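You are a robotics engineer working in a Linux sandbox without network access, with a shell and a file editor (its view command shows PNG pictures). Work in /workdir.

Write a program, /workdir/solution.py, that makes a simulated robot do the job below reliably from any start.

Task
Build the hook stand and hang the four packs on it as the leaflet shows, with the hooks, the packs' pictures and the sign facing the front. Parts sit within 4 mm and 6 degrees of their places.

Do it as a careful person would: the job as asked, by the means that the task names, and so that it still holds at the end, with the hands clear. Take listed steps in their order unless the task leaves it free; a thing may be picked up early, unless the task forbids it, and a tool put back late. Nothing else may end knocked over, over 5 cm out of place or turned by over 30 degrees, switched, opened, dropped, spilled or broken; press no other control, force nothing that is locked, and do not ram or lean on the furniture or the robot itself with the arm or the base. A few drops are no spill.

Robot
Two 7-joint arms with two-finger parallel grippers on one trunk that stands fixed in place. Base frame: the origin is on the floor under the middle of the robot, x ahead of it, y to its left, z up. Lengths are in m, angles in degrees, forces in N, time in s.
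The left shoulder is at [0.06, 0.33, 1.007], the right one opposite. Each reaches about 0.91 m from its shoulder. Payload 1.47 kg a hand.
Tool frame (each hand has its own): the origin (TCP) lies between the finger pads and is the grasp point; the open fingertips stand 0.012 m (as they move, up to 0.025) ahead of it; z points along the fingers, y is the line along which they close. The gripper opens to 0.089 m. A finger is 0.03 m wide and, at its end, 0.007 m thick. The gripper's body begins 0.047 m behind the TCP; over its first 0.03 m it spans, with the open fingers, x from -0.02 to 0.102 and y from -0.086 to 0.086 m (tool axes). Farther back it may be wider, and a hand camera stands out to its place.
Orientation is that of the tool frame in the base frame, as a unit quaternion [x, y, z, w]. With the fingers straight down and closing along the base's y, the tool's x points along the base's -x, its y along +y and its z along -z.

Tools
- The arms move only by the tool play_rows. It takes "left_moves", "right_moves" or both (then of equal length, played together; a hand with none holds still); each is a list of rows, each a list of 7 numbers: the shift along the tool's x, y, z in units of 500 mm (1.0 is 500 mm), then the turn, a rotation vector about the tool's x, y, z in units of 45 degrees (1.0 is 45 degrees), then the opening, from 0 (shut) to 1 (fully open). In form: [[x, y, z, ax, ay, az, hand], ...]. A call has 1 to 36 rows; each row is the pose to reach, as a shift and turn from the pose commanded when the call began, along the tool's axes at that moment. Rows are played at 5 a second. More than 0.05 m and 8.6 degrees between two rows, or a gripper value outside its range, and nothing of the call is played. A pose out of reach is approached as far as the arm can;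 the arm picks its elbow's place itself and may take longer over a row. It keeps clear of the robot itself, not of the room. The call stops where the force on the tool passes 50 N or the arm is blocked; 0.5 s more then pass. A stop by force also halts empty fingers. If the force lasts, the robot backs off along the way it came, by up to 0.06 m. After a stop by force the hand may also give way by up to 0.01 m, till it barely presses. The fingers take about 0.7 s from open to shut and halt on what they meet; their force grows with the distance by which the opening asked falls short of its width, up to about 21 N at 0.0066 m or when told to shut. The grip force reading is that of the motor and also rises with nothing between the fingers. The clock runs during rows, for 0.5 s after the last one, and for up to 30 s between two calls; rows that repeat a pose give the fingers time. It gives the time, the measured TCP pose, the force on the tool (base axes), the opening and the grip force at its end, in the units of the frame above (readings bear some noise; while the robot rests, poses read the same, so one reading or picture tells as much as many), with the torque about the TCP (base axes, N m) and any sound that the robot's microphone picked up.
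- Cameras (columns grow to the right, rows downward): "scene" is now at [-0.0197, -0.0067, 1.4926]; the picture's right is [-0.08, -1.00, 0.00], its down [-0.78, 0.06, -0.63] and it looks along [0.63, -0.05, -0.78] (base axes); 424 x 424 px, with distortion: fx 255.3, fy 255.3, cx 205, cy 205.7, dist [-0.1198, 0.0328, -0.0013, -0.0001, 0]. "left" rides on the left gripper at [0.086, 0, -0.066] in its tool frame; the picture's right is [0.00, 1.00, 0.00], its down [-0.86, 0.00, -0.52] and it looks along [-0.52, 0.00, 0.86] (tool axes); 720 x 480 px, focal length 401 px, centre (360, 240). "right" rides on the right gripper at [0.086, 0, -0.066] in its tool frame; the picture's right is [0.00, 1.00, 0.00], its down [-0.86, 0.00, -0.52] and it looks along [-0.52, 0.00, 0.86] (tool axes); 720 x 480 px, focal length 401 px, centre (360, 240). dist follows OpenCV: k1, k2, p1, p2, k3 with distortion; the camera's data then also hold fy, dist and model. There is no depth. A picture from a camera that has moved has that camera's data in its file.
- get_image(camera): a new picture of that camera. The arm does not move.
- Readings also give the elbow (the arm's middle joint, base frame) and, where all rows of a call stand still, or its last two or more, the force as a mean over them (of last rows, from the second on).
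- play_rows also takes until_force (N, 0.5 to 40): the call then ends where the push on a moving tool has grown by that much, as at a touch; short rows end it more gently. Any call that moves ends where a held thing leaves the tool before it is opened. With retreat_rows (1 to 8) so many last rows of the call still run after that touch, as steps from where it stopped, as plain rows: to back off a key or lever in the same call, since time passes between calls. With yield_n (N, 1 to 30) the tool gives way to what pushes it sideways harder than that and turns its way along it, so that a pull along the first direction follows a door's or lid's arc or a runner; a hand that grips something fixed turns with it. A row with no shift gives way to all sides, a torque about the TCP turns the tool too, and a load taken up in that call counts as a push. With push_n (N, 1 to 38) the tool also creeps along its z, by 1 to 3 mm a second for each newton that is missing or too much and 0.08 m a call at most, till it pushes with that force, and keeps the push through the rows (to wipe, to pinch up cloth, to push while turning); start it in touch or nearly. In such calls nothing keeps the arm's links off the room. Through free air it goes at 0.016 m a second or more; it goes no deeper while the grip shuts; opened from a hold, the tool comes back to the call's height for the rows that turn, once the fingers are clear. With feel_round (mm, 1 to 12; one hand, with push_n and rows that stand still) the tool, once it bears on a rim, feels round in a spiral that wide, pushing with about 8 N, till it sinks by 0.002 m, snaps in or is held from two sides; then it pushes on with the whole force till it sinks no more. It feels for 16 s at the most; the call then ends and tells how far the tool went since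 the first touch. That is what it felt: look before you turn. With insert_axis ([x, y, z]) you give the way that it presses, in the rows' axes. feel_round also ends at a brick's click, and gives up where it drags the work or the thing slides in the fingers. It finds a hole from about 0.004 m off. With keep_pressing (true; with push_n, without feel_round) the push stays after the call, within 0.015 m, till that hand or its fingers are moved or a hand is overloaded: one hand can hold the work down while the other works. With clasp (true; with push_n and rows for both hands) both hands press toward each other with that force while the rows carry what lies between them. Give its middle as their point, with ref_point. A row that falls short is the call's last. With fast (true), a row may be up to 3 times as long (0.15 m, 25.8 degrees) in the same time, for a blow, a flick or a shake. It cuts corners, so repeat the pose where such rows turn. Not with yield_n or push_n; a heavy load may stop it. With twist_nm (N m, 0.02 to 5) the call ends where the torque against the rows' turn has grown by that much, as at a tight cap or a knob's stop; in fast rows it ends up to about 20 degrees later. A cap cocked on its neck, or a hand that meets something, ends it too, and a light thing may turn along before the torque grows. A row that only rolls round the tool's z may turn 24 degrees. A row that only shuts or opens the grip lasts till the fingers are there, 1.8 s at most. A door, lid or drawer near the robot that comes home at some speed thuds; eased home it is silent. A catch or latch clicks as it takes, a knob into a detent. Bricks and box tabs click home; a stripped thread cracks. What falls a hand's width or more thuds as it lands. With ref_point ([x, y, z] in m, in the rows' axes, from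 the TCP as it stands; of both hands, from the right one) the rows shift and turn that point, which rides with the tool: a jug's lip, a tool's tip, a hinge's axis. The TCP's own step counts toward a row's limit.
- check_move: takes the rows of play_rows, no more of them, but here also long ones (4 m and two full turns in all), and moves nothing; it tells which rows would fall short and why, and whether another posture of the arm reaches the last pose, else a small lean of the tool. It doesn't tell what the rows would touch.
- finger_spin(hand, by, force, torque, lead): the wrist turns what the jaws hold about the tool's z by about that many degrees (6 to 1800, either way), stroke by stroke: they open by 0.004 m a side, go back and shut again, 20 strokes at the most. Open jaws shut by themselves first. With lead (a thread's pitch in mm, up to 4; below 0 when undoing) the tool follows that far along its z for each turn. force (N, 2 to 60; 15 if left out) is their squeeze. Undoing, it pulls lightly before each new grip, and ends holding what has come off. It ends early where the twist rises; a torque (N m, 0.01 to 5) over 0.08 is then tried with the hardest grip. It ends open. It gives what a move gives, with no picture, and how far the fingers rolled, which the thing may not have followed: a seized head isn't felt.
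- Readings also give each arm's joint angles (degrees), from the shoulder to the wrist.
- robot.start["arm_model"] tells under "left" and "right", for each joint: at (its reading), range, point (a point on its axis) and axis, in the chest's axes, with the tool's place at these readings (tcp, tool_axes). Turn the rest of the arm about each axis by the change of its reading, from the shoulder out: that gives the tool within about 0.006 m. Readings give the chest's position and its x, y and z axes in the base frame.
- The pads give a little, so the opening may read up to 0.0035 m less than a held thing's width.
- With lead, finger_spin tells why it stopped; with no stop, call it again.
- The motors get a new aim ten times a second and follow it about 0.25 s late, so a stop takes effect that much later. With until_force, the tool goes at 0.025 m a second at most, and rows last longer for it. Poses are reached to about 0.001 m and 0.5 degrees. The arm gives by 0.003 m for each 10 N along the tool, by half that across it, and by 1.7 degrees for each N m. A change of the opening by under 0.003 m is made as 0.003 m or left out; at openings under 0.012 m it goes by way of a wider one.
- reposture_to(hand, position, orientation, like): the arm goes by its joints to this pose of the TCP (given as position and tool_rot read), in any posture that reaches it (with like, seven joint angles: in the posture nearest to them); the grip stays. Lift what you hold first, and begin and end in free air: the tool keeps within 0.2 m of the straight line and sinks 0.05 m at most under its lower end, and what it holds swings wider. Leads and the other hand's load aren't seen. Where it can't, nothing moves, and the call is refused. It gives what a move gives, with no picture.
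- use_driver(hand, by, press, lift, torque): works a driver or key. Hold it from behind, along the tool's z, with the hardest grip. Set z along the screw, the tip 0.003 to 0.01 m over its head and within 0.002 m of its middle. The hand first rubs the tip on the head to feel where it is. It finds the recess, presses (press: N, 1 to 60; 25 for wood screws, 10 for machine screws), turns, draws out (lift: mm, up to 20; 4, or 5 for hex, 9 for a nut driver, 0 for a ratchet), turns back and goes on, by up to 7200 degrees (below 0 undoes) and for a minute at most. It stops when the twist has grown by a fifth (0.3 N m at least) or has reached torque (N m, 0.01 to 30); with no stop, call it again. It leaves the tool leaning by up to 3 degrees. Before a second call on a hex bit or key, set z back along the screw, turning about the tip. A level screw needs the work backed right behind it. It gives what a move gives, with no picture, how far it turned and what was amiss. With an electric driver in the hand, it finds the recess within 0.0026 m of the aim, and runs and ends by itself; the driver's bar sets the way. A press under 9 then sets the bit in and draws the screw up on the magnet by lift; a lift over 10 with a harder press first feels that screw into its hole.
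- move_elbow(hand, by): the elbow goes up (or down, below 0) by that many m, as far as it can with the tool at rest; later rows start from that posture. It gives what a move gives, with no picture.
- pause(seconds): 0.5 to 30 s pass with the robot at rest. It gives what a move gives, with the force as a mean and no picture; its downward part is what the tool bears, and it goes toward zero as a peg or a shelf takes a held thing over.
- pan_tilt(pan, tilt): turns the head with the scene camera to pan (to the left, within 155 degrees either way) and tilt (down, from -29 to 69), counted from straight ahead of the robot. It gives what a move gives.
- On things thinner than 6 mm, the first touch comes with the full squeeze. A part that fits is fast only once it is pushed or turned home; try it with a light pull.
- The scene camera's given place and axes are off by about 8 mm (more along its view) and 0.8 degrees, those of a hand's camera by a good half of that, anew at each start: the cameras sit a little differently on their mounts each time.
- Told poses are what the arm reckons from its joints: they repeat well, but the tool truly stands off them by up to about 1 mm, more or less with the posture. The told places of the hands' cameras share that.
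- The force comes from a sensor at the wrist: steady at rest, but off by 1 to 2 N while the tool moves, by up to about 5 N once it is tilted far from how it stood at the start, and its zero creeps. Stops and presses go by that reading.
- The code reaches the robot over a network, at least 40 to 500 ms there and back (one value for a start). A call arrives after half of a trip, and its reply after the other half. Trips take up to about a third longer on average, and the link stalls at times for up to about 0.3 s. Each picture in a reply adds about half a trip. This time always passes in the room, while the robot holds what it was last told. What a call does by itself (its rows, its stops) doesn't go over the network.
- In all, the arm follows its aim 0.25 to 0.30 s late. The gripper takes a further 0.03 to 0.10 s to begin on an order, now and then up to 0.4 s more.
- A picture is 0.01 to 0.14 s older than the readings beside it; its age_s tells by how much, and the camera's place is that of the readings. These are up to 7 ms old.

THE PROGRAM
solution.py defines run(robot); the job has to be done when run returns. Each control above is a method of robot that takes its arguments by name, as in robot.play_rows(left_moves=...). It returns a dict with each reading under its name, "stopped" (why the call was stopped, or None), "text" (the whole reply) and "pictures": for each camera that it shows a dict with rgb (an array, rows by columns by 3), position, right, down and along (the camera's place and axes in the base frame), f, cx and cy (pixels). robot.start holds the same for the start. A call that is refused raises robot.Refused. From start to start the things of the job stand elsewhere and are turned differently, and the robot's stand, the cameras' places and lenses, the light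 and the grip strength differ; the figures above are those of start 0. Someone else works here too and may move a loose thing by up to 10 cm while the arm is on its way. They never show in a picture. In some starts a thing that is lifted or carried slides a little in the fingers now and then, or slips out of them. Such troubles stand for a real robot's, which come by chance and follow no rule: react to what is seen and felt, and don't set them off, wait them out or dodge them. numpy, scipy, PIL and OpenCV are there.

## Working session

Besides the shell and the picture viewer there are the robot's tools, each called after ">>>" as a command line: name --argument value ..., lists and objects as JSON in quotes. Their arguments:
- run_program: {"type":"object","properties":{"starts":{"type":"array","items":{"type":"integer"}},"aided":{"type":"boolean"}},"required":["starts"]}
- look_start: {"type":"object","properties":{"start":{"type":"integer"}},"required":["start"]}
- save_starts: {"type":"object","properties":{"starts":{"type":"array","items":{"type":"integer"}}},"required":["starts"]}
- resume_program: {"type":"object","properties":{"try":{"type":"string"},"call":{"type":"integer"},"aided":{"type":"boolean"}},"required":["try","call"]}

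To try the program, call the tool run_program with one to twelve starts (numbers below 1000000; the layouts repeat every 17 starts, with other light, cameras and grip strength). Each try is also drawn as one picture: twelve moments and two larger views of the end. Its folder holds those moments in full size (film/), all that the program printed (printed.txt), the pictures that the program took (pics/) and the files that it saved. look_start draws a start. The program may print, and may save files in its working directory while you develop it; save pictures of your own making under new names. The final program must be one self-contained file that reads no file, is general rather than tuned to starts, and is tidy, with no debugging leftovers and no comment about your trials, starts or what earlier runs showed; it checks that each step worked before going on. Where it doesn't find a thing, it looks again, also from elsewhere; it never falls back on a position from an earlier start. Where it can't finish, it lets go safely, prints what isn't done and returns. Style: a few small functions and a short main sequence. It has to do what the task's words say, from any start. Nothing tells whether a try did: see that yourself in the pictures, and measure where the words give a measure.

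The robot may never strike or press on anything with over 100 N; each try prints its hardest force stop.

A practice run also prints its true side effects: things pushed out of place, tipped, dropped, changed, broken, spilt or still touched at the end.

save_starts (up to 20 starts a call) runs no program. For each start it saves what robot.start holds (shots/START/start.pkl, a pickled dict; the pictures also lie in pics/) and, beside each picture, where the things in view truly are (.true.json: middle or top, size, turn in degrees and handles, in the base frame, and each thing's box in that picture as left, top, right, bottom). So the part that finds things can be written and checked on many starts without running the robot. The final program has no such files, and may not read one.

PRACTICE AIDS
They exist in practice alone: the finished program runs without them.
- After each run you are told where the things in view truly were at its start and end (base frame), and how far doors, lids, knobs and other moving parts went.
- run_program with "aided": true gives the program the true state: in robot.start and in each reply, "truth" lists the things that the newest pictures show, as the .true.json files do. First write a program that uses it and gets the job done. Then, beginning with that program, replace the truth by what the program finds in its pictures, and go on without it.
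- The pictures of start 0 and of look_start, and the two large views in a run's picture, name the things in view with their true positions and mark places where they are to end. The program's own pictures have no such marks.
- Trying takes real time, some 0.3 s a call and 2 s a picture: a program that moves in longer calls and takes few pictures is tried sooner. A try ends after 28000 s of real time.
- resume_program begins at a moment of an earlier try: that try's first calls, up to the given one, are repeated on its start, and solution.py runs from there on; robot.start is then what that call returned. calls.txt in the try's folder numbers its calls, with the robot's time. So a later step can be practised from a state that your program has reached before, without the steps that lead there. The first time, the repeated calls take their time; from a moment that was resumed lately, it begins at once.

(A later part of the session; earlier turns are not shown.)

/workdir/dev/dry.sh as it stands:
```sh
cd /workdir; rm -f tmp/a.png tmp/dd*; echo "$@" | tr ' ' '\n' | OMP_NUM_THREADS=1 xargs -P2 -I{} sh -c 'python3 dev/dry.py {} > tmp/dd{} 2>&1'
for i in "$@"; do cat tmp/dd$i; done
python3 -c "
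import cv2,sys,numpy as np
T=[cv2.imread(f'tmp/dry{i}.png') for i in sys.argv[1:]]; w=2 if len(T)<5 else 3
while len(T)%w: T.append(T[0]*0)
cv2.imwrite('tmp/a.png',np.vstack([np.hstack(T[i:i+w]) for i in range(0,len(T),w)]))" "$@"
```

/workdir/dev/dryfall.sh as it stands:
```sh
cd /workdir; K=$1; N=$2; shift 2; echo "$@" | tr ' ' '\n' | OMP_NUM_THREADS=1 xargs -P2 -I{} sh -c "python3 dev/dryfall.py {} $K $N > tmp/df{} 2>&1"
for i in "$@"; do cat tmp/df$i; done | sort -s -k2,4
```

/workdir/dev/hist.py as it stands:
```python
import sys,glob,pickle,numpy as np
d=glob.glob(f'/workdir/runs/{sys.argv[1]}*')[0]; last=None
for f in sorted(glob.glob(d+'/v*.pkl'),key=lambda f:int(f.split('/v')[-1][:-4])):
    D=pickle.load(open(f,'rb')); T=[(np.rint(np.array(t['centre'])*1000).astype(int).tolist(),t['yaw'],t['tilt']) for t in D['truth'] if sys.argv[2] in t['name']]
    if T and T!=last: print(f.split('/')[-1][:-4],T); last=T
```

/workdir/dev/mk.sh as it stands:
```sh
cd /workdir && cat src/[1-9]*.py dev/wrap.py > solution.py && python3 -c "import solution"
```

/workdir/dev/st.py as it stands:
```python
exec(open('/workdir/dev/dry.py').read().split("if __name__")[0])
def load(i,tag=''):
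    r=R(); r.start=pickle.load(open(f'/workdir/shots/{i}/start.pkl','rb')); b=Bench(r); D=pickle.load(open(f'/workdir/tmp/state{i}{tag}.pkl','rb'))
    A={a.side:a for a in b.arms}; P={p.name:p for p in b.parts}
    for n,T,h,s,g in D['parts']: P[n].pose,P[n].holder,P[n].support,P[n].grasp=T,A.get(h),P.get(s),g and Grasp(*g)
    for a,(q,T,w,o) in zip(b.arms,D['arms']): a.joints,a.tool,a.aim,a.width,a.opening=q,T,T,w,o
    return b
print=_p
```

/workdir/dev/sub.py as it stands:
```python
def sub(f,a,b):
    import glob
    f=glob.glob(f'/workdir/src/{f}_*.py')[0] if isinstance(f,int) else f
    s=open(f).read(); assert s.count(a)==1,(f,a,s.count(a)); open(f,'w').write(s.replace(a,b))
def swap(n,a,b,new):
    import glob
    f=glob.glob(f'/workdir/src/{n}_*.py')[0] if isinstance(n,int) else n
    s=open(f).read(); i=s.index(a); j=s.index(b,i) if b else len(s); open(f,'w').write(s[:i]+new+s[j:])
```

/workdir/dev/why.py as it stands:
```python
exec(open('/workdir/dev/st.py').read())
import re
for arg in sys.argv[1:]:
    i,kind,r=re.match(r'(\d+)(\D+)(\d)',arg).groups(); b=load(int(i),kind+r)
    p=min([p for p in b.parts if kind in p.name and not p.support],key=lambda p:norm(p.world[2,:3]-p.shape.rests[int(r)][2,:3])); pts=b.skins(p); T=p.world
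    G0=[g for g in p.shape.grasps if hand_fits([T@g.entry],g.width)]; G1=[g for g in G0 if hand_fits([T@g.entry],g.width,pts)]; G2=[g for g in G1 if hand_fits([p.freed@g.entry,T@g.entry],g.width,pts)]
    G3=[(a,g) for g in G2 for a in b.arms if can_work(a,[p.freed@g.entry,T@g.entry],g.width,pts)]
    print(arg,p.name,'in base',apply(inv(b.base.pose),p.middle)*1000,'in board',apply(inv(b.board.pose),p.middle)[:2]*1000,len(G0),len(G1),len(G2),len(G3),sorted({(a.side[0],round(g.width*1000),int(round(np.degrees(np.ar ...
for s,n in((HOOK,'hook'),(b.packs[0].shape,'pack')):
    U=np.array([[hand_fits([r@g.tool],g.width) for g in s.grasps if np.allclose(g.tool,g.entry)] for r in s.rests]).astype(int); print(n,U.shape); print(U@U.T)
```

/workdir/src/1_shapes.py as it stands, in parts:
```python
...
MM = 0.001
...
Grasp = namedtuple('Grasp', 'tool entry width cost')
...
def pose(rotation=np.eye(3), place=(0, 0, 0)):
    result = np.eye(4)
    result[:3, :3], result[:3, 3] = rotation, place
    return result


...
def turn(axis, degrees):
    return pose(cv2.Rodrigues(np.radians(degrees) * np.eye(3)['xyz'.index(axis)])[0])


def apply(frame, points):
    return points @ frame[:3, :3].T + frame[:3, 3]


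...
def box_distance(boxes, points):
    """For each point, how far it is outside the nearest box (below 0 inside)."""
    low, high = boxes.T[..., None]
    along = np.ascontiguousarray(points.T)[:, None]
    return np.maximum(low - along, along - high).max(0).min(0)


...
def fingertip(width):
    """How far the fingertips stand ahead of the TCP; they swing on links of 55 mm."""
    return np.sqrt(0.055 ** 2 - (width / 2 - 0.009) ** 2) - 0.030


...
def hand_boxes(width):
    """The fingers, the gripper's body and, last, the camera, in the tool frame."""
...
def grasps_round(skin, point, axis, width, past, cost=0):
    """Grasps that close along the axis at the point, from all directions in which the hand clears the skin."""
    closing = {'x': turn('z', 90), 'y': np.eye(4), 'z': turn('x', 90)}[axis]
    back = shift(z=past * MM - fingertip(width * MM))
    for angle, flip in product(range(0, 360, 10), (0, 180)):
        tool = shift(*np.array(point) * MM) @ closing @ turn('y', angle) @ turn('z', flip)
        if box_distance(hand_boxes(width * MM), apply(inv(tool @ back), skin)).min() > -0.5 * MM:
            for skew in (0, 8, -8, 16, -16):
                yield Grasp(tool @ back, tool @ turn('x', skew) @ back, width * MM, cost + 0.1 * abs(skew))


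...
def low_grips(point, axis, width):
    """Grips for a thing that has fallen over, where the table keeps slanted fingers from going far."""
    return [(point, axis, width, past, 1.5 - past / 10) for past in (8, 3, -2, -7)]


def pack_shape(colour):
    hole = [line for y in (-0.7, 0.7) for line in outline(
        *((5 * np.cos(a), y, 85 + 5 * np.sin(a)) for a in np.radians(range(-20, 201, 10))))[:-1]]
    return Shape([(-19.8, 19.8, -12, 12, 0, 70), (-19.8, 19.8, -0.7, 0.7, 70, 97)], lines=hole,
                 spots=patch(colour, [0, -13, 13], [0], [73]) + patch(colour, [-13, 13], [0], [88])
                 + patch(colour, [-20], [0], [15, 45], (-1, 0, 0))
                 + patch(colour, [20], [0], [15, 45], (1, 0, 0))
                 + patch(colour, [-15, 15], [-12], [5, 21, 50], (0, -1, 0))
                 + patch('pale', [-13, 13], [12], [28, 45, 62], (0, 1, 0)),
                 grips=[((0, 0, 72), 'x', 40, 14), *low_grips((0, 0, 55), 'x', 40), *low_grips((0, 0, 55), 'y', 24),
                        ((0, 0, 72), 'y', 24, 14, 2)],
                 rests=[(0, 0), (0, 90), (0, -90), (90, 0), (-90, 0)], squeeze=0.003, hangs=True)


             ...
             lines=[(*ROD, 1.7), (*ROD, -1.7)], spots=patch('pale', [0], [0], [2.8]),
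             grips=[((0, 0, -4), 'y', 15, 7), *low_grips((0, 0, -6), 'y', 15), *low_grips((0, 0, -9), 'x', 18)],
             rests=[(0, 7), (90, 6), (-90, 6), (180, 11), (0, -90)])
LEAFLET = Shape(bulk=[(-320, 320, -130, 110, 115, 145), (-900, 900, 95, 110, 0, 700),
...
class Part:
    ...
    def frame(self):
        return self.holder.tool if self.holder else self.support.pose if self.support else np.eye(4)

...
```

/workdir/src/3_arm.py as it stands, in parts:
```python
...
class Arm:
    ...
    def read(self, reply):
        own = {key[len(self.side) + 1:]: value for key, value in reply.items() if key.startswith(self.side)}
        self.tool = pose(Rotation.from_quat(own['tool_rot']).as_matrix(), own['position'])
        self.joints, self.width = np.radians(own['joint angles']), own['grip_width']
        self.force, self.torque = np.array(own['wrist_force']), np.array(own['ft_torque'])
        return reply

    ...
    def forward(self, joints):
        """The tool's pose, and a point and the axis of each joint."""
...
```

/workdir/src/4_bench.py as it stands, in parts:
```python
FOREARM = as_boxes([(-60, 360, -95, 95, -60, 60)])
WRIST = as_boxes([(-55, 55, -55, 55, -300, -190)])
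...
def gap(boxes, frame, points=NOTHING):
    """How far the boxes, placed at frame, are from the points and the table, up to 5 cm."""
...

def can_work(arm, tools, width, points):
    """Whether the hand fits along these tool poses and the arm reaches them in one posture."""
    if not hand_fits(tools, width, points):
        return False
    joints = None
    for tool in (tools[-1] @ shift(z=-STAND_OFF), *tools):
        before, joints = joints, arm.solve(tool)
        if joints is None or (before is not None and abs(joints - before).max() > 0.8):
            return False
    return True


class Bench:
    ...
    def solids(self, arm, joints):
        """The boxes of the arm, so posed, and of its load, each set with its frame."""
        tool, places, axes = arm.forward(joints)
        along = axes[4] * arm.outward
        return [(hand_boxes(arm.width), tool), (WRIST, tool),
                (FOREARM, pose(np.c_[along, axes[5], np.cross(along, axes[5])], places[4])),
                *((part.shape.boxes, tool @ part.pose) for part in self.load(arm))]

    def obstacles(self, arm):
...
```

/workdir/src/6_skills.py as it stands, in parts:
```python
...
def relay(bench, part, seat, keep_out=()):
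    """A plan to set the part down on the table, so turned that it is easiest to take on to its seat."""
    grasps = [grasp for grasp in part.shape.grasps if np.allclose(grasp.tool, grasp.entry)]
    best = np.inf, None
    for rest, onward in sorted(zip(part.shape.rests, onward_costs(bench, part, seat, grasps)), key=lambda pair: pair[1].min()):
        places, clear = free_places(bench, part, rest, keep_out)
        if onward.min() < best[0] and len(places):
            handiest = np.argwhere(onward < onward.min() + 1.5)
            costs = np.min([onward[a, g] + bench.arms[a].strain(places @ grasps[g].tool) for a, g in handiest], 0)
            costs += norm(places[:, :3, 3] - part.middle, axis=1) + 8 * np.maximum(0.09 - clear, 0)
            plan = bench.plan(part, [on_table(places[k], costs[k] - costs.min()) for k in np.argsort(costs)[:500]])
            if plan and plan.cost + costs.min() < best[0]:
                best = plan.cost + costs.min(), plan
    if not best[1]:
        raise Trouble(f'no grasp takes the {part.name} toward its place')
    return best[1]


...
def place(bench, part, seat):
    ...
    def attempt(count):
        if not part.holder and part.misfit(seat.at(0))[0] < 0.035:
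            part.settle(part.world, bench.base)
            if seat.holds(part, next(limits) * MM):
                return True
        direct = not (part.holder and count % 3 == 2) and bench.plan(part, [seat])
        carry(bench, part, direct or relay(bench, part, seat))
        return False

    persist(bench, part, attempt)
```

```bash
cd /workdir && cat dev/sub.py && cat > tmp/e.py <<'E'
exec(open('/workdir/dev/sub.py').read())
sub(4,'''def can_work(arm, tools, width, points):
    """Whether the hand fits along these tool poses and the arm reaches them in one posture."""
''','''def limb(arm, joints):
    """The boxes of the wrist and the forearm, so posed, each set with its frame."""
    tool, places, axes = arm.forward(joints)
    along = axes[4] * arm.outward
    return [(WRIST, tool), (FOREARM, pose(np.c_[along, axes[5], np.cross(along, axes[5])], places[4]))]


def can_work(arm, tools, width, points):
    """Whether the hand and the arm fit along these tool poses and reach them in one posture."""
''')
sub(4,'''            return False
    return True


class Bench''','''            return False
        if min(gap(boxes, frame, points) for boxes, frame in limb(arm, joints)) < 0.012:
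            return False
    return True


class Bench''')
sub(4,'''        tool, places, axes = arm.forward(joints)
        along = axes[4] * arm.outward
        return [(hand_boxes(arm.width), tool), (WRIST, tool),
                (FOREARM, pose(np.c_[along, axes[5], np.cross(along, axes[5])], places[4])),
                *((part.shape.boxes, tool @ part.pose) for part in self.load(arm))]
''','''        (_, tool), _ = links = limb(arm, joints)
        loads = [(part.shape.boxes, tool @ part.pose) for part in self.load(arm)]
        return [(hand_boxes(arm.width), tool), *links, *loads]
''')
E
python3 tmp/e.py; python3 dev/why.py 4hook2; python3 dev/hist.py 021_start16 'display hook' | tail -8
```

```text
def sub(f,a,b):
    import glob
    f=glob.glob(f'/workdir/src/{f}_*.py')[0] if isinstance(f,int) else f
    s=open(f).read(); assert s.count(a)==1,(f,a,s.count(a)); open(f,'w').write(s.replace(a,b))
def swap(n,a,b,new):
    import glob
    f=glob.glob(f'/workdir/src/{n}_*.py')[0] if isinstance(n,int) else n
    s=open(f).read(); i=s.index(a); j=s.index(b,i) if b else len(s); open(f,'w').write(s[:i]+new+s[j:])
4hook2 hook 1 in base [106.  45.  14.] in board [239. -41.] 143 0 0 0 []
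hook (5, 392)
[[140   3   3   0   2]
 [  3  22   0   0   0]
 [  3   0  22   0   0]
 [  0   0   0  65   1]
 [  2   0   0   1  38]]
pack (5, 688)
[[294  18  18  34  34]
 [ 18  62   0   0   0]
 [ 18   0  62   0   0]
 [ 34   0   0 100   0]
 [ 34   0   0   0 100]]
v004 [([702, 474, 780], -94.0, 1), ([699, 426, 780], -94.0, 1), ([696, 378, 780], -94.0, 1), ([693, 330, 780], -94.0, 1)]
v109 [([702, 474, 780], -94.0, 2), ([699, 426, 780], -94.0, 2), ([696, 378, 780], -94.0, 2), ([693, 330, 780], -94.0, 2)]
v188 [([702, 474, 780], -94.0, 2), ([699, 426, 780], -94.0, 2), ([696, 378, 780], -94.0, 2), ([576, 214, 966], -52.0, 1)]
v194 [([702, 474, 780], -94.0, 2), ([699, 426, 780], -94.0, 2), ([696, 378, 780], -94.0, 2), ([576, 214, 945], -51.0, 4)]
v200 [([702, 474, 780], -94.0, 2), ([699, 426, 780], -94.0, 2), ([696, 378, 780], -94.0, 2), ([577, 213, 921], -51.0, 5)]
v206 [([702, 474, 780], -94.0, 2), ([699, 426, 780], -94.0, 2), ([696, 378, 780], -94.0, 2), ([577, 212, 920], -51.0, 2)]
v223 [([702, 474, 780], -94.0, 2), ([699, 427, 780], -94.0, 2), ([515, 413, 746], 171.0, 90), ([577, 212, 920], -51.0, 2)]
```

```bash
cd /workdir && cat > tmp/e.py <<'E'
exec(open('/workdir/dev/sub.py').read())
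sub(1,'''             grips=[((0, 0, -4), 'y', 15, 7), *low_grips((0, 0, -6), 'y', 15), *low_grips((0, 0, -9), 'x', 18)],
''','''             grips=[((0, 0, -4), 'y', 15, 7), ((0, 0, 2), 'y', 15, 4, 1), ((0, 0, -9), 'x', 18, 4, 1),
                    *(((x, 0, -6), 'y', 15, 0, 1) for x in (4.5, -4.5)),
                    *(((0, -6, z), 'x', 18, 0, 1) for z in (-6.5, -11))],
''')
sub(1,'''                        ((0, 0, 72), 'y', 24, 14, 2)],''','''                        ((0, 0, 72), 'y', 24, 14, 2), ((0, 0, 10), 'x', 40, 2, 2), ((0, 0, 10), 'y', 24, 2, 2)],''')
E
python3 tmp/e.py; python3 dev/why.py 4hook2; time sh dev/dryfall.sh hook,pack 2 1 4 | cut -c1-150
```

```text
4hook2 hook 1 in base [106.  45.  14.] in board [239. -41.] 89 0 0 0 []
hook (5, 312)
[[124   1   1   0   1]
 [  1  12   0   0   0]
 [  1   0  12   0   0]
 [  0   0   0  48   0]
 [  1   0   0   0  42]]
pack (5, 808)
[[294  18  18  34  34]
 [ 18  76   0   0   0]
 [ 18   0  76   0   0]
 [ 34   0   0 121   0]
 [ 34   0   0   0 121]]
Still running in the background as job /tmp/bash_jobs.1000/b68eccb4ba0c (pid 5975).
```

```bash
cd /workdir && kill -- -$(cat /tmp/bash_jobs.1000/b68eccb4ba0c/pid); cat tmp/df1 tmp/df4 | cut -c1-150
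```

```text
1 hook rest 0 [679 156] 92  l60 l12 ok 19s
1 hook rest 1 [632 424] 33  l6 l50 l12 ok 17s
1 hook rest 2 [542 210] 124  l60 l12 ok 20s
1 hook rest 3 [603 352] 288  FAIL no grasp takes the hook 3 toward its 6s
1 hook rest 4 [564 144] 301  l25 l0 l0 l0 l0 l0 l0 l0 l0 l0 l0 l0 FAIL ld not be put in its place 132s
1 hook rest 0 [556 226] 232  l50 l12 ok 29s
1 hook rest 1 [641 162] 15  l31 l31 l31 l31 l31 l31 l31 l31 l31 l31 l31 l31 FAIL ld not be put in its place 88s
1 hook rest 2 [588 191] 173  FAIL no grasp takes the hook 3 toward its 6s
1 hook rest 3 [589 159] 26  FAIL no grasp takes the hook 3 toward its 6s
1 hook rest 4 [652 239] 114  l10 l40 l12 ok 41s
1 pack rest 0 [426  -9] 8  l0 ok 2s
1 pack rest 1 [611 165] 272  FAIL no grasp takes the red pack toward i 15s
1 pack rest 2 [ 528 -105] 358  l10 ok 2s
1 pack rest 3 [ 562 -128] 39  r20 r50 l10 ok 31s
1 pack rest 4 [528  17] 273  l10 l10 ok 17s
1 pack rest 0 [535  70] 225  l0 ok 3s
1 pack rest 1 [679  -3] 85  r20 r10 l10 ok 30s
1 pack rest 2 [653 112] 124  l40 ok 9s
1 pack rest 3 [ 534 -119] 359  r19 l10 ok 19s
1 pack rest 4 [ 497 -138] 99  r40 l10 ok 15s
4 hook rest 0 [528 -48] 243  l50 r7 ok 45s
4 hook rest 1 [534  84] 313  r10 r31 ok 22s
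4 hook rest 2 [472  31] 206  FAIL no grasp takes the hook 1 toward its 8s
4 hook rest 3 [441 102] 334  FAIL no grasp takes the hook 1 toward its 7s
4 hook rest 4 [529  36] 308  l40 r7 ok 29s
4 hook rest 0 [457  20] 358  FAIL no grasp takes the hook 1 toward its 15s
4 hook rest 1 [468 -16] 334  FAIL no grasp takes the hook 1 toward its 8s
4 hook rest 2 [529  94] 358  l10 l6 l50 l21 ok 31s
4 hook rest 3 [ 552 -149] 79  FAIL no grasp takes the hook 1 toward its 8s
4 hook rest 4 [457 206] 344  l0 l40 l21 ok 55s
4 pack rest 0 [515 -99] 54  r70 r0 ok 35s
4 pack rest 1 [ 497 -330] 196  r50 r0 ok 17s
4 pack rest 2 [ 584 -437] 281  r10 r0 ok 13s
4 pack rest 3 [ 587 -328] 141  r0 r50 r0 ok 56s
4 pack rest 4 [ 640 -192] 248  r19 r0 ok 32s
4 pack rest 0 [ 546 -457] 338  r0 ok 4s
4 pack rest 1 [ 522 -130] 270  r50 r0 ok 21s
4 pack rest 2 [553 -78] 290  FAIL no grasp takes the red pack toward i 12s
4 pack rest 3 [ 665 -334] 174  r10 r40 r0 ok 36s
4 pack rest 4 [ 509 -270] 105  r0 r40 r0 ok 57sbash: kill: (-5975) - No such process
```

```bash
cd /workdir && cat > tmp/e.py <<'E'
exec(open('/workdir/dev/sub.py').read())
swap(1,"             grips=[((0, 0, -4), 'y', 15, 7)","             rests=[(0, 7)",'''             grips=[((0, 0, -4), 'y', 15, 7), *(((x, 0, z), 'y', 15, 0, 0.7) for x in (-6.5, 0, 6.5) for z in (-4, -10)),
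                    *(((0, y, z), 'x', 18, 0, 0.7) for y in (-8, -2, 4) for z in (-4, -9, -14))],
''')
sub(1,'''        if box_distance(hand_boxes(width * MM), apply(inv(tool @ back), skin)).min() > -0.5 * MM:
            for skew in (0, 8, -8, 16, -16):
                yield Grasp(tool @ back, tool @ turn('x', skew) @ back, width * MM, cost + 0.1 * abs(skew))
''','''        local = apply(inv(tool @ back), skin)
        pinched = local[(abs(local[:, 0]) < 0.012) & (abs(local[:, 1]) > (width / 2 - 1) * MM)]
        bite = fingertip(width * MM) - pinched[:, 2].min(initial=1)
        if bite > 0.005 and box_distance(hand_boxes(width * MM), local).min() > -0.5 * MM:
            for skew in (0, 8, -8, 16, -16):
                yield Grasp(tool @ back, tool @ turn('x', skew) @ back, width * MM,
                            cost + 0.1 * abs(skew) + 150 * max(0.012 - bite, 0))
''')
sub(6,'''        if onward.min() < best[0] and len(places):''','''        if 2 * onward.min() < best[0] and len(places):''')
sub(6,'''            costs += norm(places[:, :3, 3] - part.middle, axis=1) + 8 * np.maximum(0.09 - clear, 0)
''','''            costs += onward.min() + norm(places[:, :3, 3] - part.middle, axis=1) + 8 * np.maximum(0.09 - clear, 0)
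''')
E
python3 tmp/e.py; time python3 dev/why.py 4hook2 4hook0 4hook1 4hook3 1hook2 1hook3 1pack1 4pack2
```

```text
4hook2 hook 1 in base [106.  45.  14.] in board [239. -41.] 154 4 4 0 []
4hook0 hook 1 in base [99. 62. 18.] in board [250. -55.] 1575 4 4 8 [('l', 15, 30), ('r', 15, 30)]
4hook1 hook 1 in base [62. 61. 14.] in board [286. -45.] 154 0 0 0 []
4hook3 hook 1 in base [-89.  13.  15.] in board [420.  39.] 962 16 7 10 [('l', 18, 30), ('l', 18, 50), ('r', 18, 30), ('r', 18, 50)]
1hook2 hook 3 in base [-58.   3.  14.] in board [ 256. -106.] 154 0 0 0 []
1hook3 hook 3 in base [-31. -15.  15.] in board [ 287. -117.] 962 6 2 4 [('l', 18, 40), ('r', 18, 40)]
1pack1 red pack in base [-23.   6.  20.] in board [289. -94.] 504 5 1 0 []
4pack2 red pack in base [-20.  -5.  20.] in board [348.  40.] 504 13 10 0 []
hook (5, 742)
[[263   3   3   0   3]
 [  3  20   0   0   0]
 [  3   0  20   0   0]
 [  0   0   0 153   1]
 [  3   0   0   1  69]]
pack (5, 808)
[[294  18  18  34  34]
 [ 18  76   0   0   0]
 [ 18   0  76   0   0]
 [ 34   0   0 121   0]
 [ 34   0   0   0 121]]
real	0m35.165s
user	0m29.661s
sys	0m5.433s
```

```bash
cd /workdir && time sh dev/dry.sh 0 1 2 3 4 5 6 7 8 9 10 11 12 13 14 15 16 | sed 's/\.\.*//g; s/sss//g' | cut -c1-260
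```

```text
Still running in the background as job /tmp/bash_jobs.1000/06dcdea01335 (pid 6158).
```

```bash
cat /tmp/bash_jobs.1000/06dcdea01335/stdout /tmp/bash_jobs.1000/06dcdea01335/stderr
```

```text
0  TOW2121 sign:r0@-0 cros:r0@-0 yell:r0 gree:r0 base:r20 base:r40 base:l0 TOW13 base:r0 TOW04 post:l10 post:l20 cros:r0@-0 hook:l2 hook:l10 hook:l10 hook:l10 gree:r0 yell:r0 red:r0 purp:r10 sign:r0@-0 143s remote 0385
1  TOW501 cros:l0@-66 base:l0 TOW04 post:l10 post:l30 cros:l10@-3 hook:l2 hook:l2 hook:l10 hook:l20 red:l10 purp:r20 yell:r20 gree:r20 sign:l10@-1 78s remote 0415
2  TOW607 cros:r0@-0 base:l10 base:r0 TOW04 post:l20 post:l30 cros:r10@-3 hook:l10 hook:l10 hook:l10 hook:l20 yell:r0 purp:r0 gree:r20 red:r20 sign:r10@1 83s remote 0404
3  TOW1101 sign:r0@-0 cros:l0@-0 red:r0 yell:r0 base:l0 base:r0 TOW05 post:l30 post:l30 cros:l10@-3 hook:l10 hook:l20 hook:l20 hook:l20 red:r0 yell:r0 gree:r10 purp:r10 sign:r0@-0 137s remote 0544
4  TOW1829 cros:r0@-0 base:l10 base:r10 base:l0 TOW04 post:l0 post:l20 cros:r0@-0 hook:l2 hook:l2 hook:l10 hook:r2 red:r0 yell:r10 gree:r10 purp:r0 sign:r0@-0 95s remote 0358
5  TOW2069 sign:r0@-0 cros:r0@-0 base:r20 base:r20 TOW08 post:l30 post:l30 cros:r0@-0 hook:l2 hook:l2 hook:l10 hook:l27 yell:r10 gree:r0 red:r10 purp:r10 sign:r0@-0 102s remote 0788
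6  TOW589 sign:r0@-0 cros:r0@-0 base:r20 TOW01 post:l10 post:l10 cros:r0@-0 hook:l2 hook:l2 hook:l2 hook:l10 red:r0 yell:r0 gree:r0 purp:r0 sign:r0@-0 90s remote 0121
7  TOW604 sign:r0@-0 cros:r0@-0 base:l50 base:r0 TOW00 post:l0 post:l10 cros:r0@-0 hook:l2 hook:l2 hook:l2 hook:l10 yell:r0 gree:r0 purp:r10 red:r10 sign:r10@1 100s remote 0028
8  TOW1962 sign:r0@-0 cros:l10@3 yell:r0 base:l10 base:l10 base:l0 TOW06 post:l0 post:l10 cros:l10@3 hook:l2 hook:l2 hook:l2 hook:l2 yell:l0 red:r10 gree:r10 purp:r10 purp:l10 sign:r20@-2 178s remote 0607
9  TOW06 post:l0 post:l10 cros:l10@-108 hook:l2 hook:l2 hook:l2 hook:l10 red:r0 gree:r0 purp:r0 yell:l13 sign:r0@-0 86s remote 0561
10  TOW1004 cros:l8@-0 base:r30 TOW07 post:l10 post:l10 cros:l0@-0 hook:l2 hook:l2 hook:l2 hook:l10 red:r10 yell:l10 gree:r0 purp:r0 purp:l0 sign:l0@-0 126s remote 0716
11  TOW94 cros:l0@-0 base:l0 TOW03 post:l10 post:l20 cros:l10@-3 hook:l2 hook:l2 hook:l10 hook:l20 purp:r0 red:r0 yell:r0 gree:r0 sign:r0@-0 74s remote 0312
12  TOW1006 sign:l0@-0 cros:r0@-0 base:r40 base:l0 TOW35 base:l30 TOW21 post:l20 post:l30 cros:r10@-69 hook:l2 hook:l10 hook:l10 hook:l20 gree:l20 red:l30 purp:r13 yell:l50 sign:l10@1 112s remote 2060
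13  TOW1099 sign:r0@-0 cros:r0@-0 base:r20 base:r30 base:r0 TOW08 base:l0 TOW02 post:l10 post:l20 cros:r0@-0 hook:l2 hook:l2 hook:l10 hook:l10 gree:r0 red:r0 yell:r0 purp:r10 sign:r0@-0 100s remote 0213
14  TOW502 cros:r0@-0 base:l0 TOW05 post:l0 post:l30 cros:l10@-3 hook:l2 hook:l2 hook:l10 hook:l20 red:r0 gree:r10 yell:r10 purp:r20 sign:l10@-1 77s remote 0481
15  TOW1497 sign:l0@-0 cros:l0@-0 base:l10 base:l10 TOW02 post:l10 post:l20 cros:l10@-3 hook:l2 hook:l2 hook:l10 hook:l10 red:r0 yell:r0 gree:r10 purp:r0 sign:l10@1 92s remote 0150
16  TOW513 cros:l0@-0 base:l10 TOW05 post:l30 post:l30 cros:l10@-3 hook:l2 hook:l2 hook:l10 hook:l22 yell:l20 gree:r20 purp:r20 red:r10 sign:l10@-1 75s remote 0490

real	15m8.576s
user	28m54.920s
sys	0m12.474s
```

```bash
cd /workdir && sh dev/mk.sh && cat dev/res.sh dev/tl.sh dev/tr.sh
```

```text
cd /workdir; for d in runs/$1*; do echo "== $d"; grep -h 'rying\|RESULT\|^END\|Trouble\|Error\|REFUSED\|^TOW \|not done\|Not done' $d/printed.txt | grep -v raise | cut -c1-250; done
# tail of log before traceback: tl.sh run n
cd /workdir; echo "== $1"; grep -v '^ *$' runs/$1/printed.txt | sed '/^Traceback/,$d' | tail -${2:-10} | sed 's/play_rows //; s/until_force/uf/; s/  */ /g' | cut -c1-${3:-170}
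cd /workdir; for d in runs/$1*; do echo == $d NOSIDE $(grep -c NOSIDE $d/printed.txt) DOUBT $(grep -c DOUBT $d/printed.txt) of $(grep -c ' still ' $d/printed.txt); grep ' track \| still ' $d/printed.txt | sed 's/  */ /g' | python3 -c "
import sys,re
for l in sys.stdin:
    m=re.search(r'err \[(.*?)\] yaw (\S+) tilt (\S+)/(\S+)',l)
    if not m: print(l.strip()[:110]); continue
    e=list(map(float,m.group(1).split()))
    if 'DOUBT' not in l and (max(map(abs,e))>2.2 or abs(float(m.group(3))-float(m.group(4)))>1.8 or 'UNSEEN' in l): print(re.sub('moved.*agree','',l.strip())[:130])
"; done
```

>>> run_program --starts '[13,16,18,25,29,23]' --aided true

```text
start 13: the program ran to its end; ended at 924 s after 505 calls; force stops 0; side effects: none; picture: runs/022_start13/film.png
truly, at the start (base frame, m): stand base middle [0.739, -0.115, 0.765], turned -90.0 degrees; stand post middle [0.679, 0.297, 0.853], turned -66.0 degrees; stand post middle [0.716, 0.215, 0.853], turned -66.0 degrees; cross bar middle [0.546, -0.114, 0.753], turned -103.0 degrees; display hook middle [0.572, 0.279, 0.78], turned -66.0 degrees; display hook middle [0.592, 0.235, 0.78], turned -66.0 degrees; display hook middle [0.611, 0.192, 0.78], turned -66.0 degrees; display hook middle [0.63, 0.148, 0.78], turned -66.0 degrees; hair tie pack middle [0.654, -0.346, 0.788], turned -85.0 degrees; dental floss pack middle [0.601, -0.355, 0.788], turned -90.0 degrees; plaster pack middle [0.535, -0.311, 0.788], turned -117.0 degrees; lip balm pack middle [0.715, -0.332, 0.788], turned -50.0 degrees; offer sign middle [0.453, -0.153, 0.769], turned -82.0 degrees; parts board middle [0.643, 0.232, 0.765], turned -66.0 degrees
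truly, at the end (base frame, m): stand base middle [0.493, -0.056, 0.765], turned -88.0 degrees; stand post middle [0.518, 0.08, 0.849], turned -88.0 degrees; stand post middle [0.528, -0.19, 0.849], turned -178.0 degrees; cross bar middle [0.522, -0.055, 0.921], turned -88.0 degrees; display hook middle [0.495, -0.154, 0.919], turned -88.0 degrees; display hook middle [0.493, -0.089, 0.919], turned -88.0 degrees; display hook middle [0.491, -0.023, 0.919], turned -88.0 degrees; display hook middle [0.488, 0.043, 0.919], turned -88.0 degrees; hair tie pack middle [0.482, 0.042, 0.874], turned -88.0 degrees; dental floss pack middle [0.484, -0.023, 0.874], turned -88.0 degrees; plaster pack middle [0.486, -0.09, 0.874], turned -88.0 degrees; lip balm pack middle [0.49, -0.155, 0.874], turned -88.0 degrees; offer sign middle [0.522, -0.055, 0.959], turned -88.0 degrees

start 16: the program ran to its end; ended at 805 s after 423 calls; force stops 0; side effects: none; picture: runs/022_start16/film.png
truly, at the start (base frame, m): stand base middle [0.71, 0.088, 0.765], turned -74.0 degrees; stand post middle [0.805, 0.441, 0.853], turned -94.0 degrees; stand post middle [0.799, 0.351, 0.853], turned -94.0 degrees; cross bar middle [0.574, 0.127, 0.753], turned -92.0 degrees; display hook middle [0.702, 0.474, 0.78], turned -94.0 degrees; display hook middle [0.699, 0.426, 0.78], turned -94.0 degrees; display hook middle [0.696, 0.378, 0.78], turned -94.0 degrees; display hook middle [0.693, 0.33, 0.78], turned -94.0 degrees; hair tie pack middle [0.715, -0.319, 0.788], turned 59.0 degrees; dental floss pack middle [0.666, -0.194, 0.788], turned -64.0 degrees; plaster pack middle [0.566, -0.145, 0.788], turned -133.0 degrees; lip balm pack middle [0.763, -0.203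, 0.788], turned -92.0 degrees; offer sign middle [0.483, 0.007, 0.769], turned 97.0 degrees
truly, at the end (base frame, m): stand base middle [0.637, 0.136, 0.765], turned -52.0 degrees; stand post middle [0.576, 0.26, 0.849], turned -52.0 degrees; stand post middle [0.744, 0.049, 0.849], turned -142.0 degrees; cross bar middle [0.66, 0.154, 0.921], turned -51.0 degrees; display hook middle [0.698, 0.058, 0.919], turned -51.0 degrees; display hook middle [0.656, 0.109, 0.919], turned -51.0 degrees; display hook middle [0.615, 0.161, 0.919], turned -51.0 degrees; display hook middle [0.574, 0.212, 0.919], turned -51.0 degrees; hair tie pack middle [0.571, 0.209, 0.874], turned -52.0 degrees; dental floss pack middle [0.611, 0.156, 0.874], turned -51.0 degrees; plaster pack middle [0.652, 0.105, 0.874], turned -52.0 degrees; lip balm pack middle [0.693, 0.053, 0.874], turned -52.0 degrees; offer sign middle [0.659, 0.153, 0.959], turned -51.0 degrees

start 18: the program ran to its end; ended at 738 s after 428 calls; force stops 0; side effects: none; picture: runs/022_start18/film.png
truly, at the start (base frame, m): stand base middle [0.672, 0.102, 0.765], turned -67.0 degrees; stand post middle [0.629, 0.533, 0.853], turned -68.0 degrees; stand post middle [0.663, 0.45, 0.853], turned -68.0 degrees; cross bar middle [0.516, 0.104, 0.753], turned -94.0 degrees; display hook middle [0.522, 0.519, 0.78], turned -68.0 degrees; display hook middle [0.54, 0.474, 0.78], turned -68.0 degrees; display hook middle [0.558, 0.43, 0.78], turned -68.0 degrees; display hook middle [0.576, 0.385, 0.78], turned -68.0 degrees; hair tie pack middle [0.527, -0.164, 0.788], turned -85.0 degrees; dental floss pack middle [0.744, -0.161, 0.788], turned -128.0 degrees; plaster pack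 middle [0.627, -0.137, 0.788], turned 34.0 degrees; lip balm pack middle [0.644, -0.292, 0.788], turned -47.0 degrees; offer sign middle [0.457, 0.033, 0.769], turned 91.0 degrees; parts board middle [0.591, 0.469, 0.765], turned -68.0 degrees
truly, at the end (base frame, m): stand base middle [0.621, 0.148, 0.765], turned -54.0 degrees; stand post middle [0.564, 0.275, 0.849], turned -54.0 degrees; stand post middle [0.725, 0.057, 0.849], turned -54.0 degrees; cross bar middle [0.644, 0.165, 0.921], turned -54.0 degrees; display hook middle [0.678, 0.068, 0.919], turned -54.0 degrees; display hook middle [0.639, 0.122, 0.919], turned -54.0 degrees; display hook middle [0.6, 0.174, 0.919], turned -54.0 degrees; display hook middle [0.561, 0.227, 0.919], turned -54.0 degrees; hair tie pack middle [0.555, 0.223, 0.874], turned -53.0 degrees; dental floss pack middle [0.595, 0.17, 0.874], turned -54.0 degrees; plaster pack middle [0.634, 0.118, 0.874], turned -54.0 degrees; lip balm pack middle [0.672, 0.065, 0.874], turned -54.0 degrees; offer sign middle [0.644, 0.165, 0.959], turned -54.0 degrees

start 25: the program ran to its end; ended at 967 s after 520 calls; force stops 0; side effects: none; picture: runs/022_start25/film.png
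truly, at the start (base frame, m): stand base middle [0.741, 0.127, 0.765], turned 77.0 degrees; stand post middle [0.694, 0.453, 0.853], turned -124.0 degrees; stand post middle [0.643, 0.379, 0.853], turned -124.0 degrees; cross bar middle [0.587, 0.093, 0.753], turned 101.0 degrees; display hook middle [0.622, 0.535, 0.78], turned -124.0 degrees; display hook middle [0.595, 0.495, 0.78], turned -124.0 degrees; display hook middle [0.568, 0.456, 0.78], turned -124.0 degrees; display hook middle [0.541, 0.416, 0.78], turned -124.0 degrees; hair tie pack middle [0.53, -0.18, 0.788], turned -53.0 degrees; dental floss pack middle [0.661, -0.097, 0.788], turned -97.0 degrees; plaster pack middle [0.59, -0.09, 0.788], turned -109.0 degrees; lip balm pack middle [0.703, -0.298, 0.788], turned 72.0 degrees; offer sign middle [0.505, 0.102, 0.769], turned -91.0 degrees
truly, at the end (base frame, m): stand base middle [0.563, 0.122, 0.765], turned 75.0 degrees; stand post middle [0.5, -0.001, 0.849], turned -105.0 degrees; stand post middle [0.569, 0.26, 0.849], turned -105.0 degrees; cross bar middle [0.535, 0.129, 0.921], turned -105.0 degrees; display hook middle [0.59, 0.216, 0.918], turned 75.0 degrees; display hook middle [0.573, 0.153, 0.918], turned 75.0 degrees; display hook middle [0.556, 0.088, 0.918], turned 75.0 degrees; display hook middle [0.539, 0.025, 0.918], turned 75.0 degrees; hair tie pack middle [0.544, 0.024, 0.874], turned 75.0 degrees; dental floss pack middle [0.561, 0.088, 0.874], turned 75.0 degrees; plaster pack middle [0.578, 0.152, 0.874], turned 75.0 degrees; lip balm pack middle [0.595, 0.215, 0.874], turned 75.0 degrees; offer sign middle [0.536, 0.128, 0.959], turned 75.0 degrees

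start 29: the program ran to its end; ended at 1117 s after 640 calls; force stops 0; side effects: none; picture: runs/022_start29/film.png
truly, at the start (base frame, m): stand base middle [0.695, -0.008, 0.765], turned -175.0 degrees; stand post middle [0.691, 0.401, 0.853], turned -62.0 degrees; stand post middle [0.733, 0.322, 0.853], turned -62.0 degrees; cross bar middle [0.441, 0.002, 0.753], turned -90.0 degrees; display hook middle [0.585, 0.375, 0.78], turned -62.0 degrees; display hook middle [0.608, 0.333, 0.78], turned -62.0 degrees; display hook middle [0.63, 0.291, 0.78], turned -62.0 degrees; display hook middle [0.653, 0.248, 0.78], turned -62.0 degrees; hair tie pack middle [0.504, -0.272, 0.788], turned -102.0 degrees; dental floss pack middle [0.572, -0.163, 0.788], turned -82.0 degrees; plaster pack middle [0.66, -0.295, 0.788], turned -118.0 degrees; lip balm pack middle [0.799, -0.328, 0.788], turned 38.0 degrees; offer sign middle [0.487, 0.039, 0.769], turned 86.0 degrees
truly, at the end (base frame, m): stand base middle [0.618, 0.09, 0.765], turned -174.0 degrees; stand post middle [0.755, 0.075, 0.849], turned -84.0 degrees; stand post middle [0.487, 0.046, 0.849], turned 96.0 degrees; cross bar middle [0.621, 0.06, 0.921], turned 6.0 degrees; display hook middle [0.474, 0.658, 0.749], turned 180.0 degrees; display hook middle [0.608, 0.333, 0.78], turned -62.0 degrees; display hook middle [0.63, 0.291, 0.78], turned -62.0 degrees; display hook middle [0.653, 0.249, 0.78], turned -62.0 degrees; hair tie pack middle [0.504, -0.272, 0.788], turned -102.0 degrees; dental floss pack middle [0.572, -0.163, 0.788], turned -82.0 degrees; plaster pack middle [0.66, -0.295, 0.788], turned -118.0 degrees; lip balm pack middle [0.799, -0.328, 0.788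], turned 38.0 degrees; offer sign middle [0.601, 0.559, 0.769], turned -150.0 degrees

start 23: the program ran to its end; ended at 840 s after 434 calls; force stops 0; side effects: none; picture: runs/022_start23/film.png
truly, at the start (base frame, m): stand base middle [0.645, -0.096, 0.765], turned 80.0 degrees; stand post middle [0.526, 0.31, 0.853], turned -64.0 degrees; stand post middle [0.565, 0.229, 0.853], turned -64.0 degrees; cross bar middle [0.511, -0.202, 0.753], turned -87.0 degrees; display hook middle [0.42, 0.289, 0.78], turned -64.0 degrees; display hook middle [0.44, 0.246, 0.78], turned -64.0 degrees; display hook middle [0.461, 0.203, 0.78], turned -64.0 degrees; display hook middle [0.482, 0.159, 0.78], turned -64.0 degrees; hair tie pack middle [0.447, -0.411, 0.788], turned -76.0 degrees; dental floss pack middle [0.589, -0.305, 0.788], turned -130.0 degrees; plaster pack middle [0.537, -0.391, 0.788], turned 158.0 degrees; lip balm pack middle [0.678, -0.365, 0.788], turned -68.0 degrees; offer sign middle [0.394, -0.144, 0.769], turned -101.0 degrees; parts board middle [0.492, 0.244, 0.765], turned -64.0 degrees
truly, at the end (base frame, m): stand base middle [0.525, -0.088, 0.765], turned 40.0 degrees; stand post middle [0.404, -0.153, 0.849], turned -50.0 degrees; stand post middle [0.609, 0.022, 0.849], turned -50.0 degrees; cross bar middle [0.507, -0.066, 0.921], turned -140.0 degrees; display hook middle [0.602, -0.026, 0.919], turned 40.0 degrees; display hook middle [0.551, -0.068, 0.919], turned 40.0 degrees; display hook middle [0.501, -0.111, 0.919], turned 40.0 degrees; display hook middle [0.451, -0.154, 0.919], turned 40.0 degrees; hair tie pack middle [0.455, -0.158, 0.874], turned 40.0 degrees; dental floss pack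 middle [0.506, -0.117, 0.874], turned 40.0 degrees; plaster pack middle [0.556, -0.073, 0.874], turned 41.0 degrees; lip balm pack middle [0.606, -0.03, 0.874], turned 40.0 degrees; offer sign middle [0.508, -0.066, 0.959], turned 40.0 degrees
```

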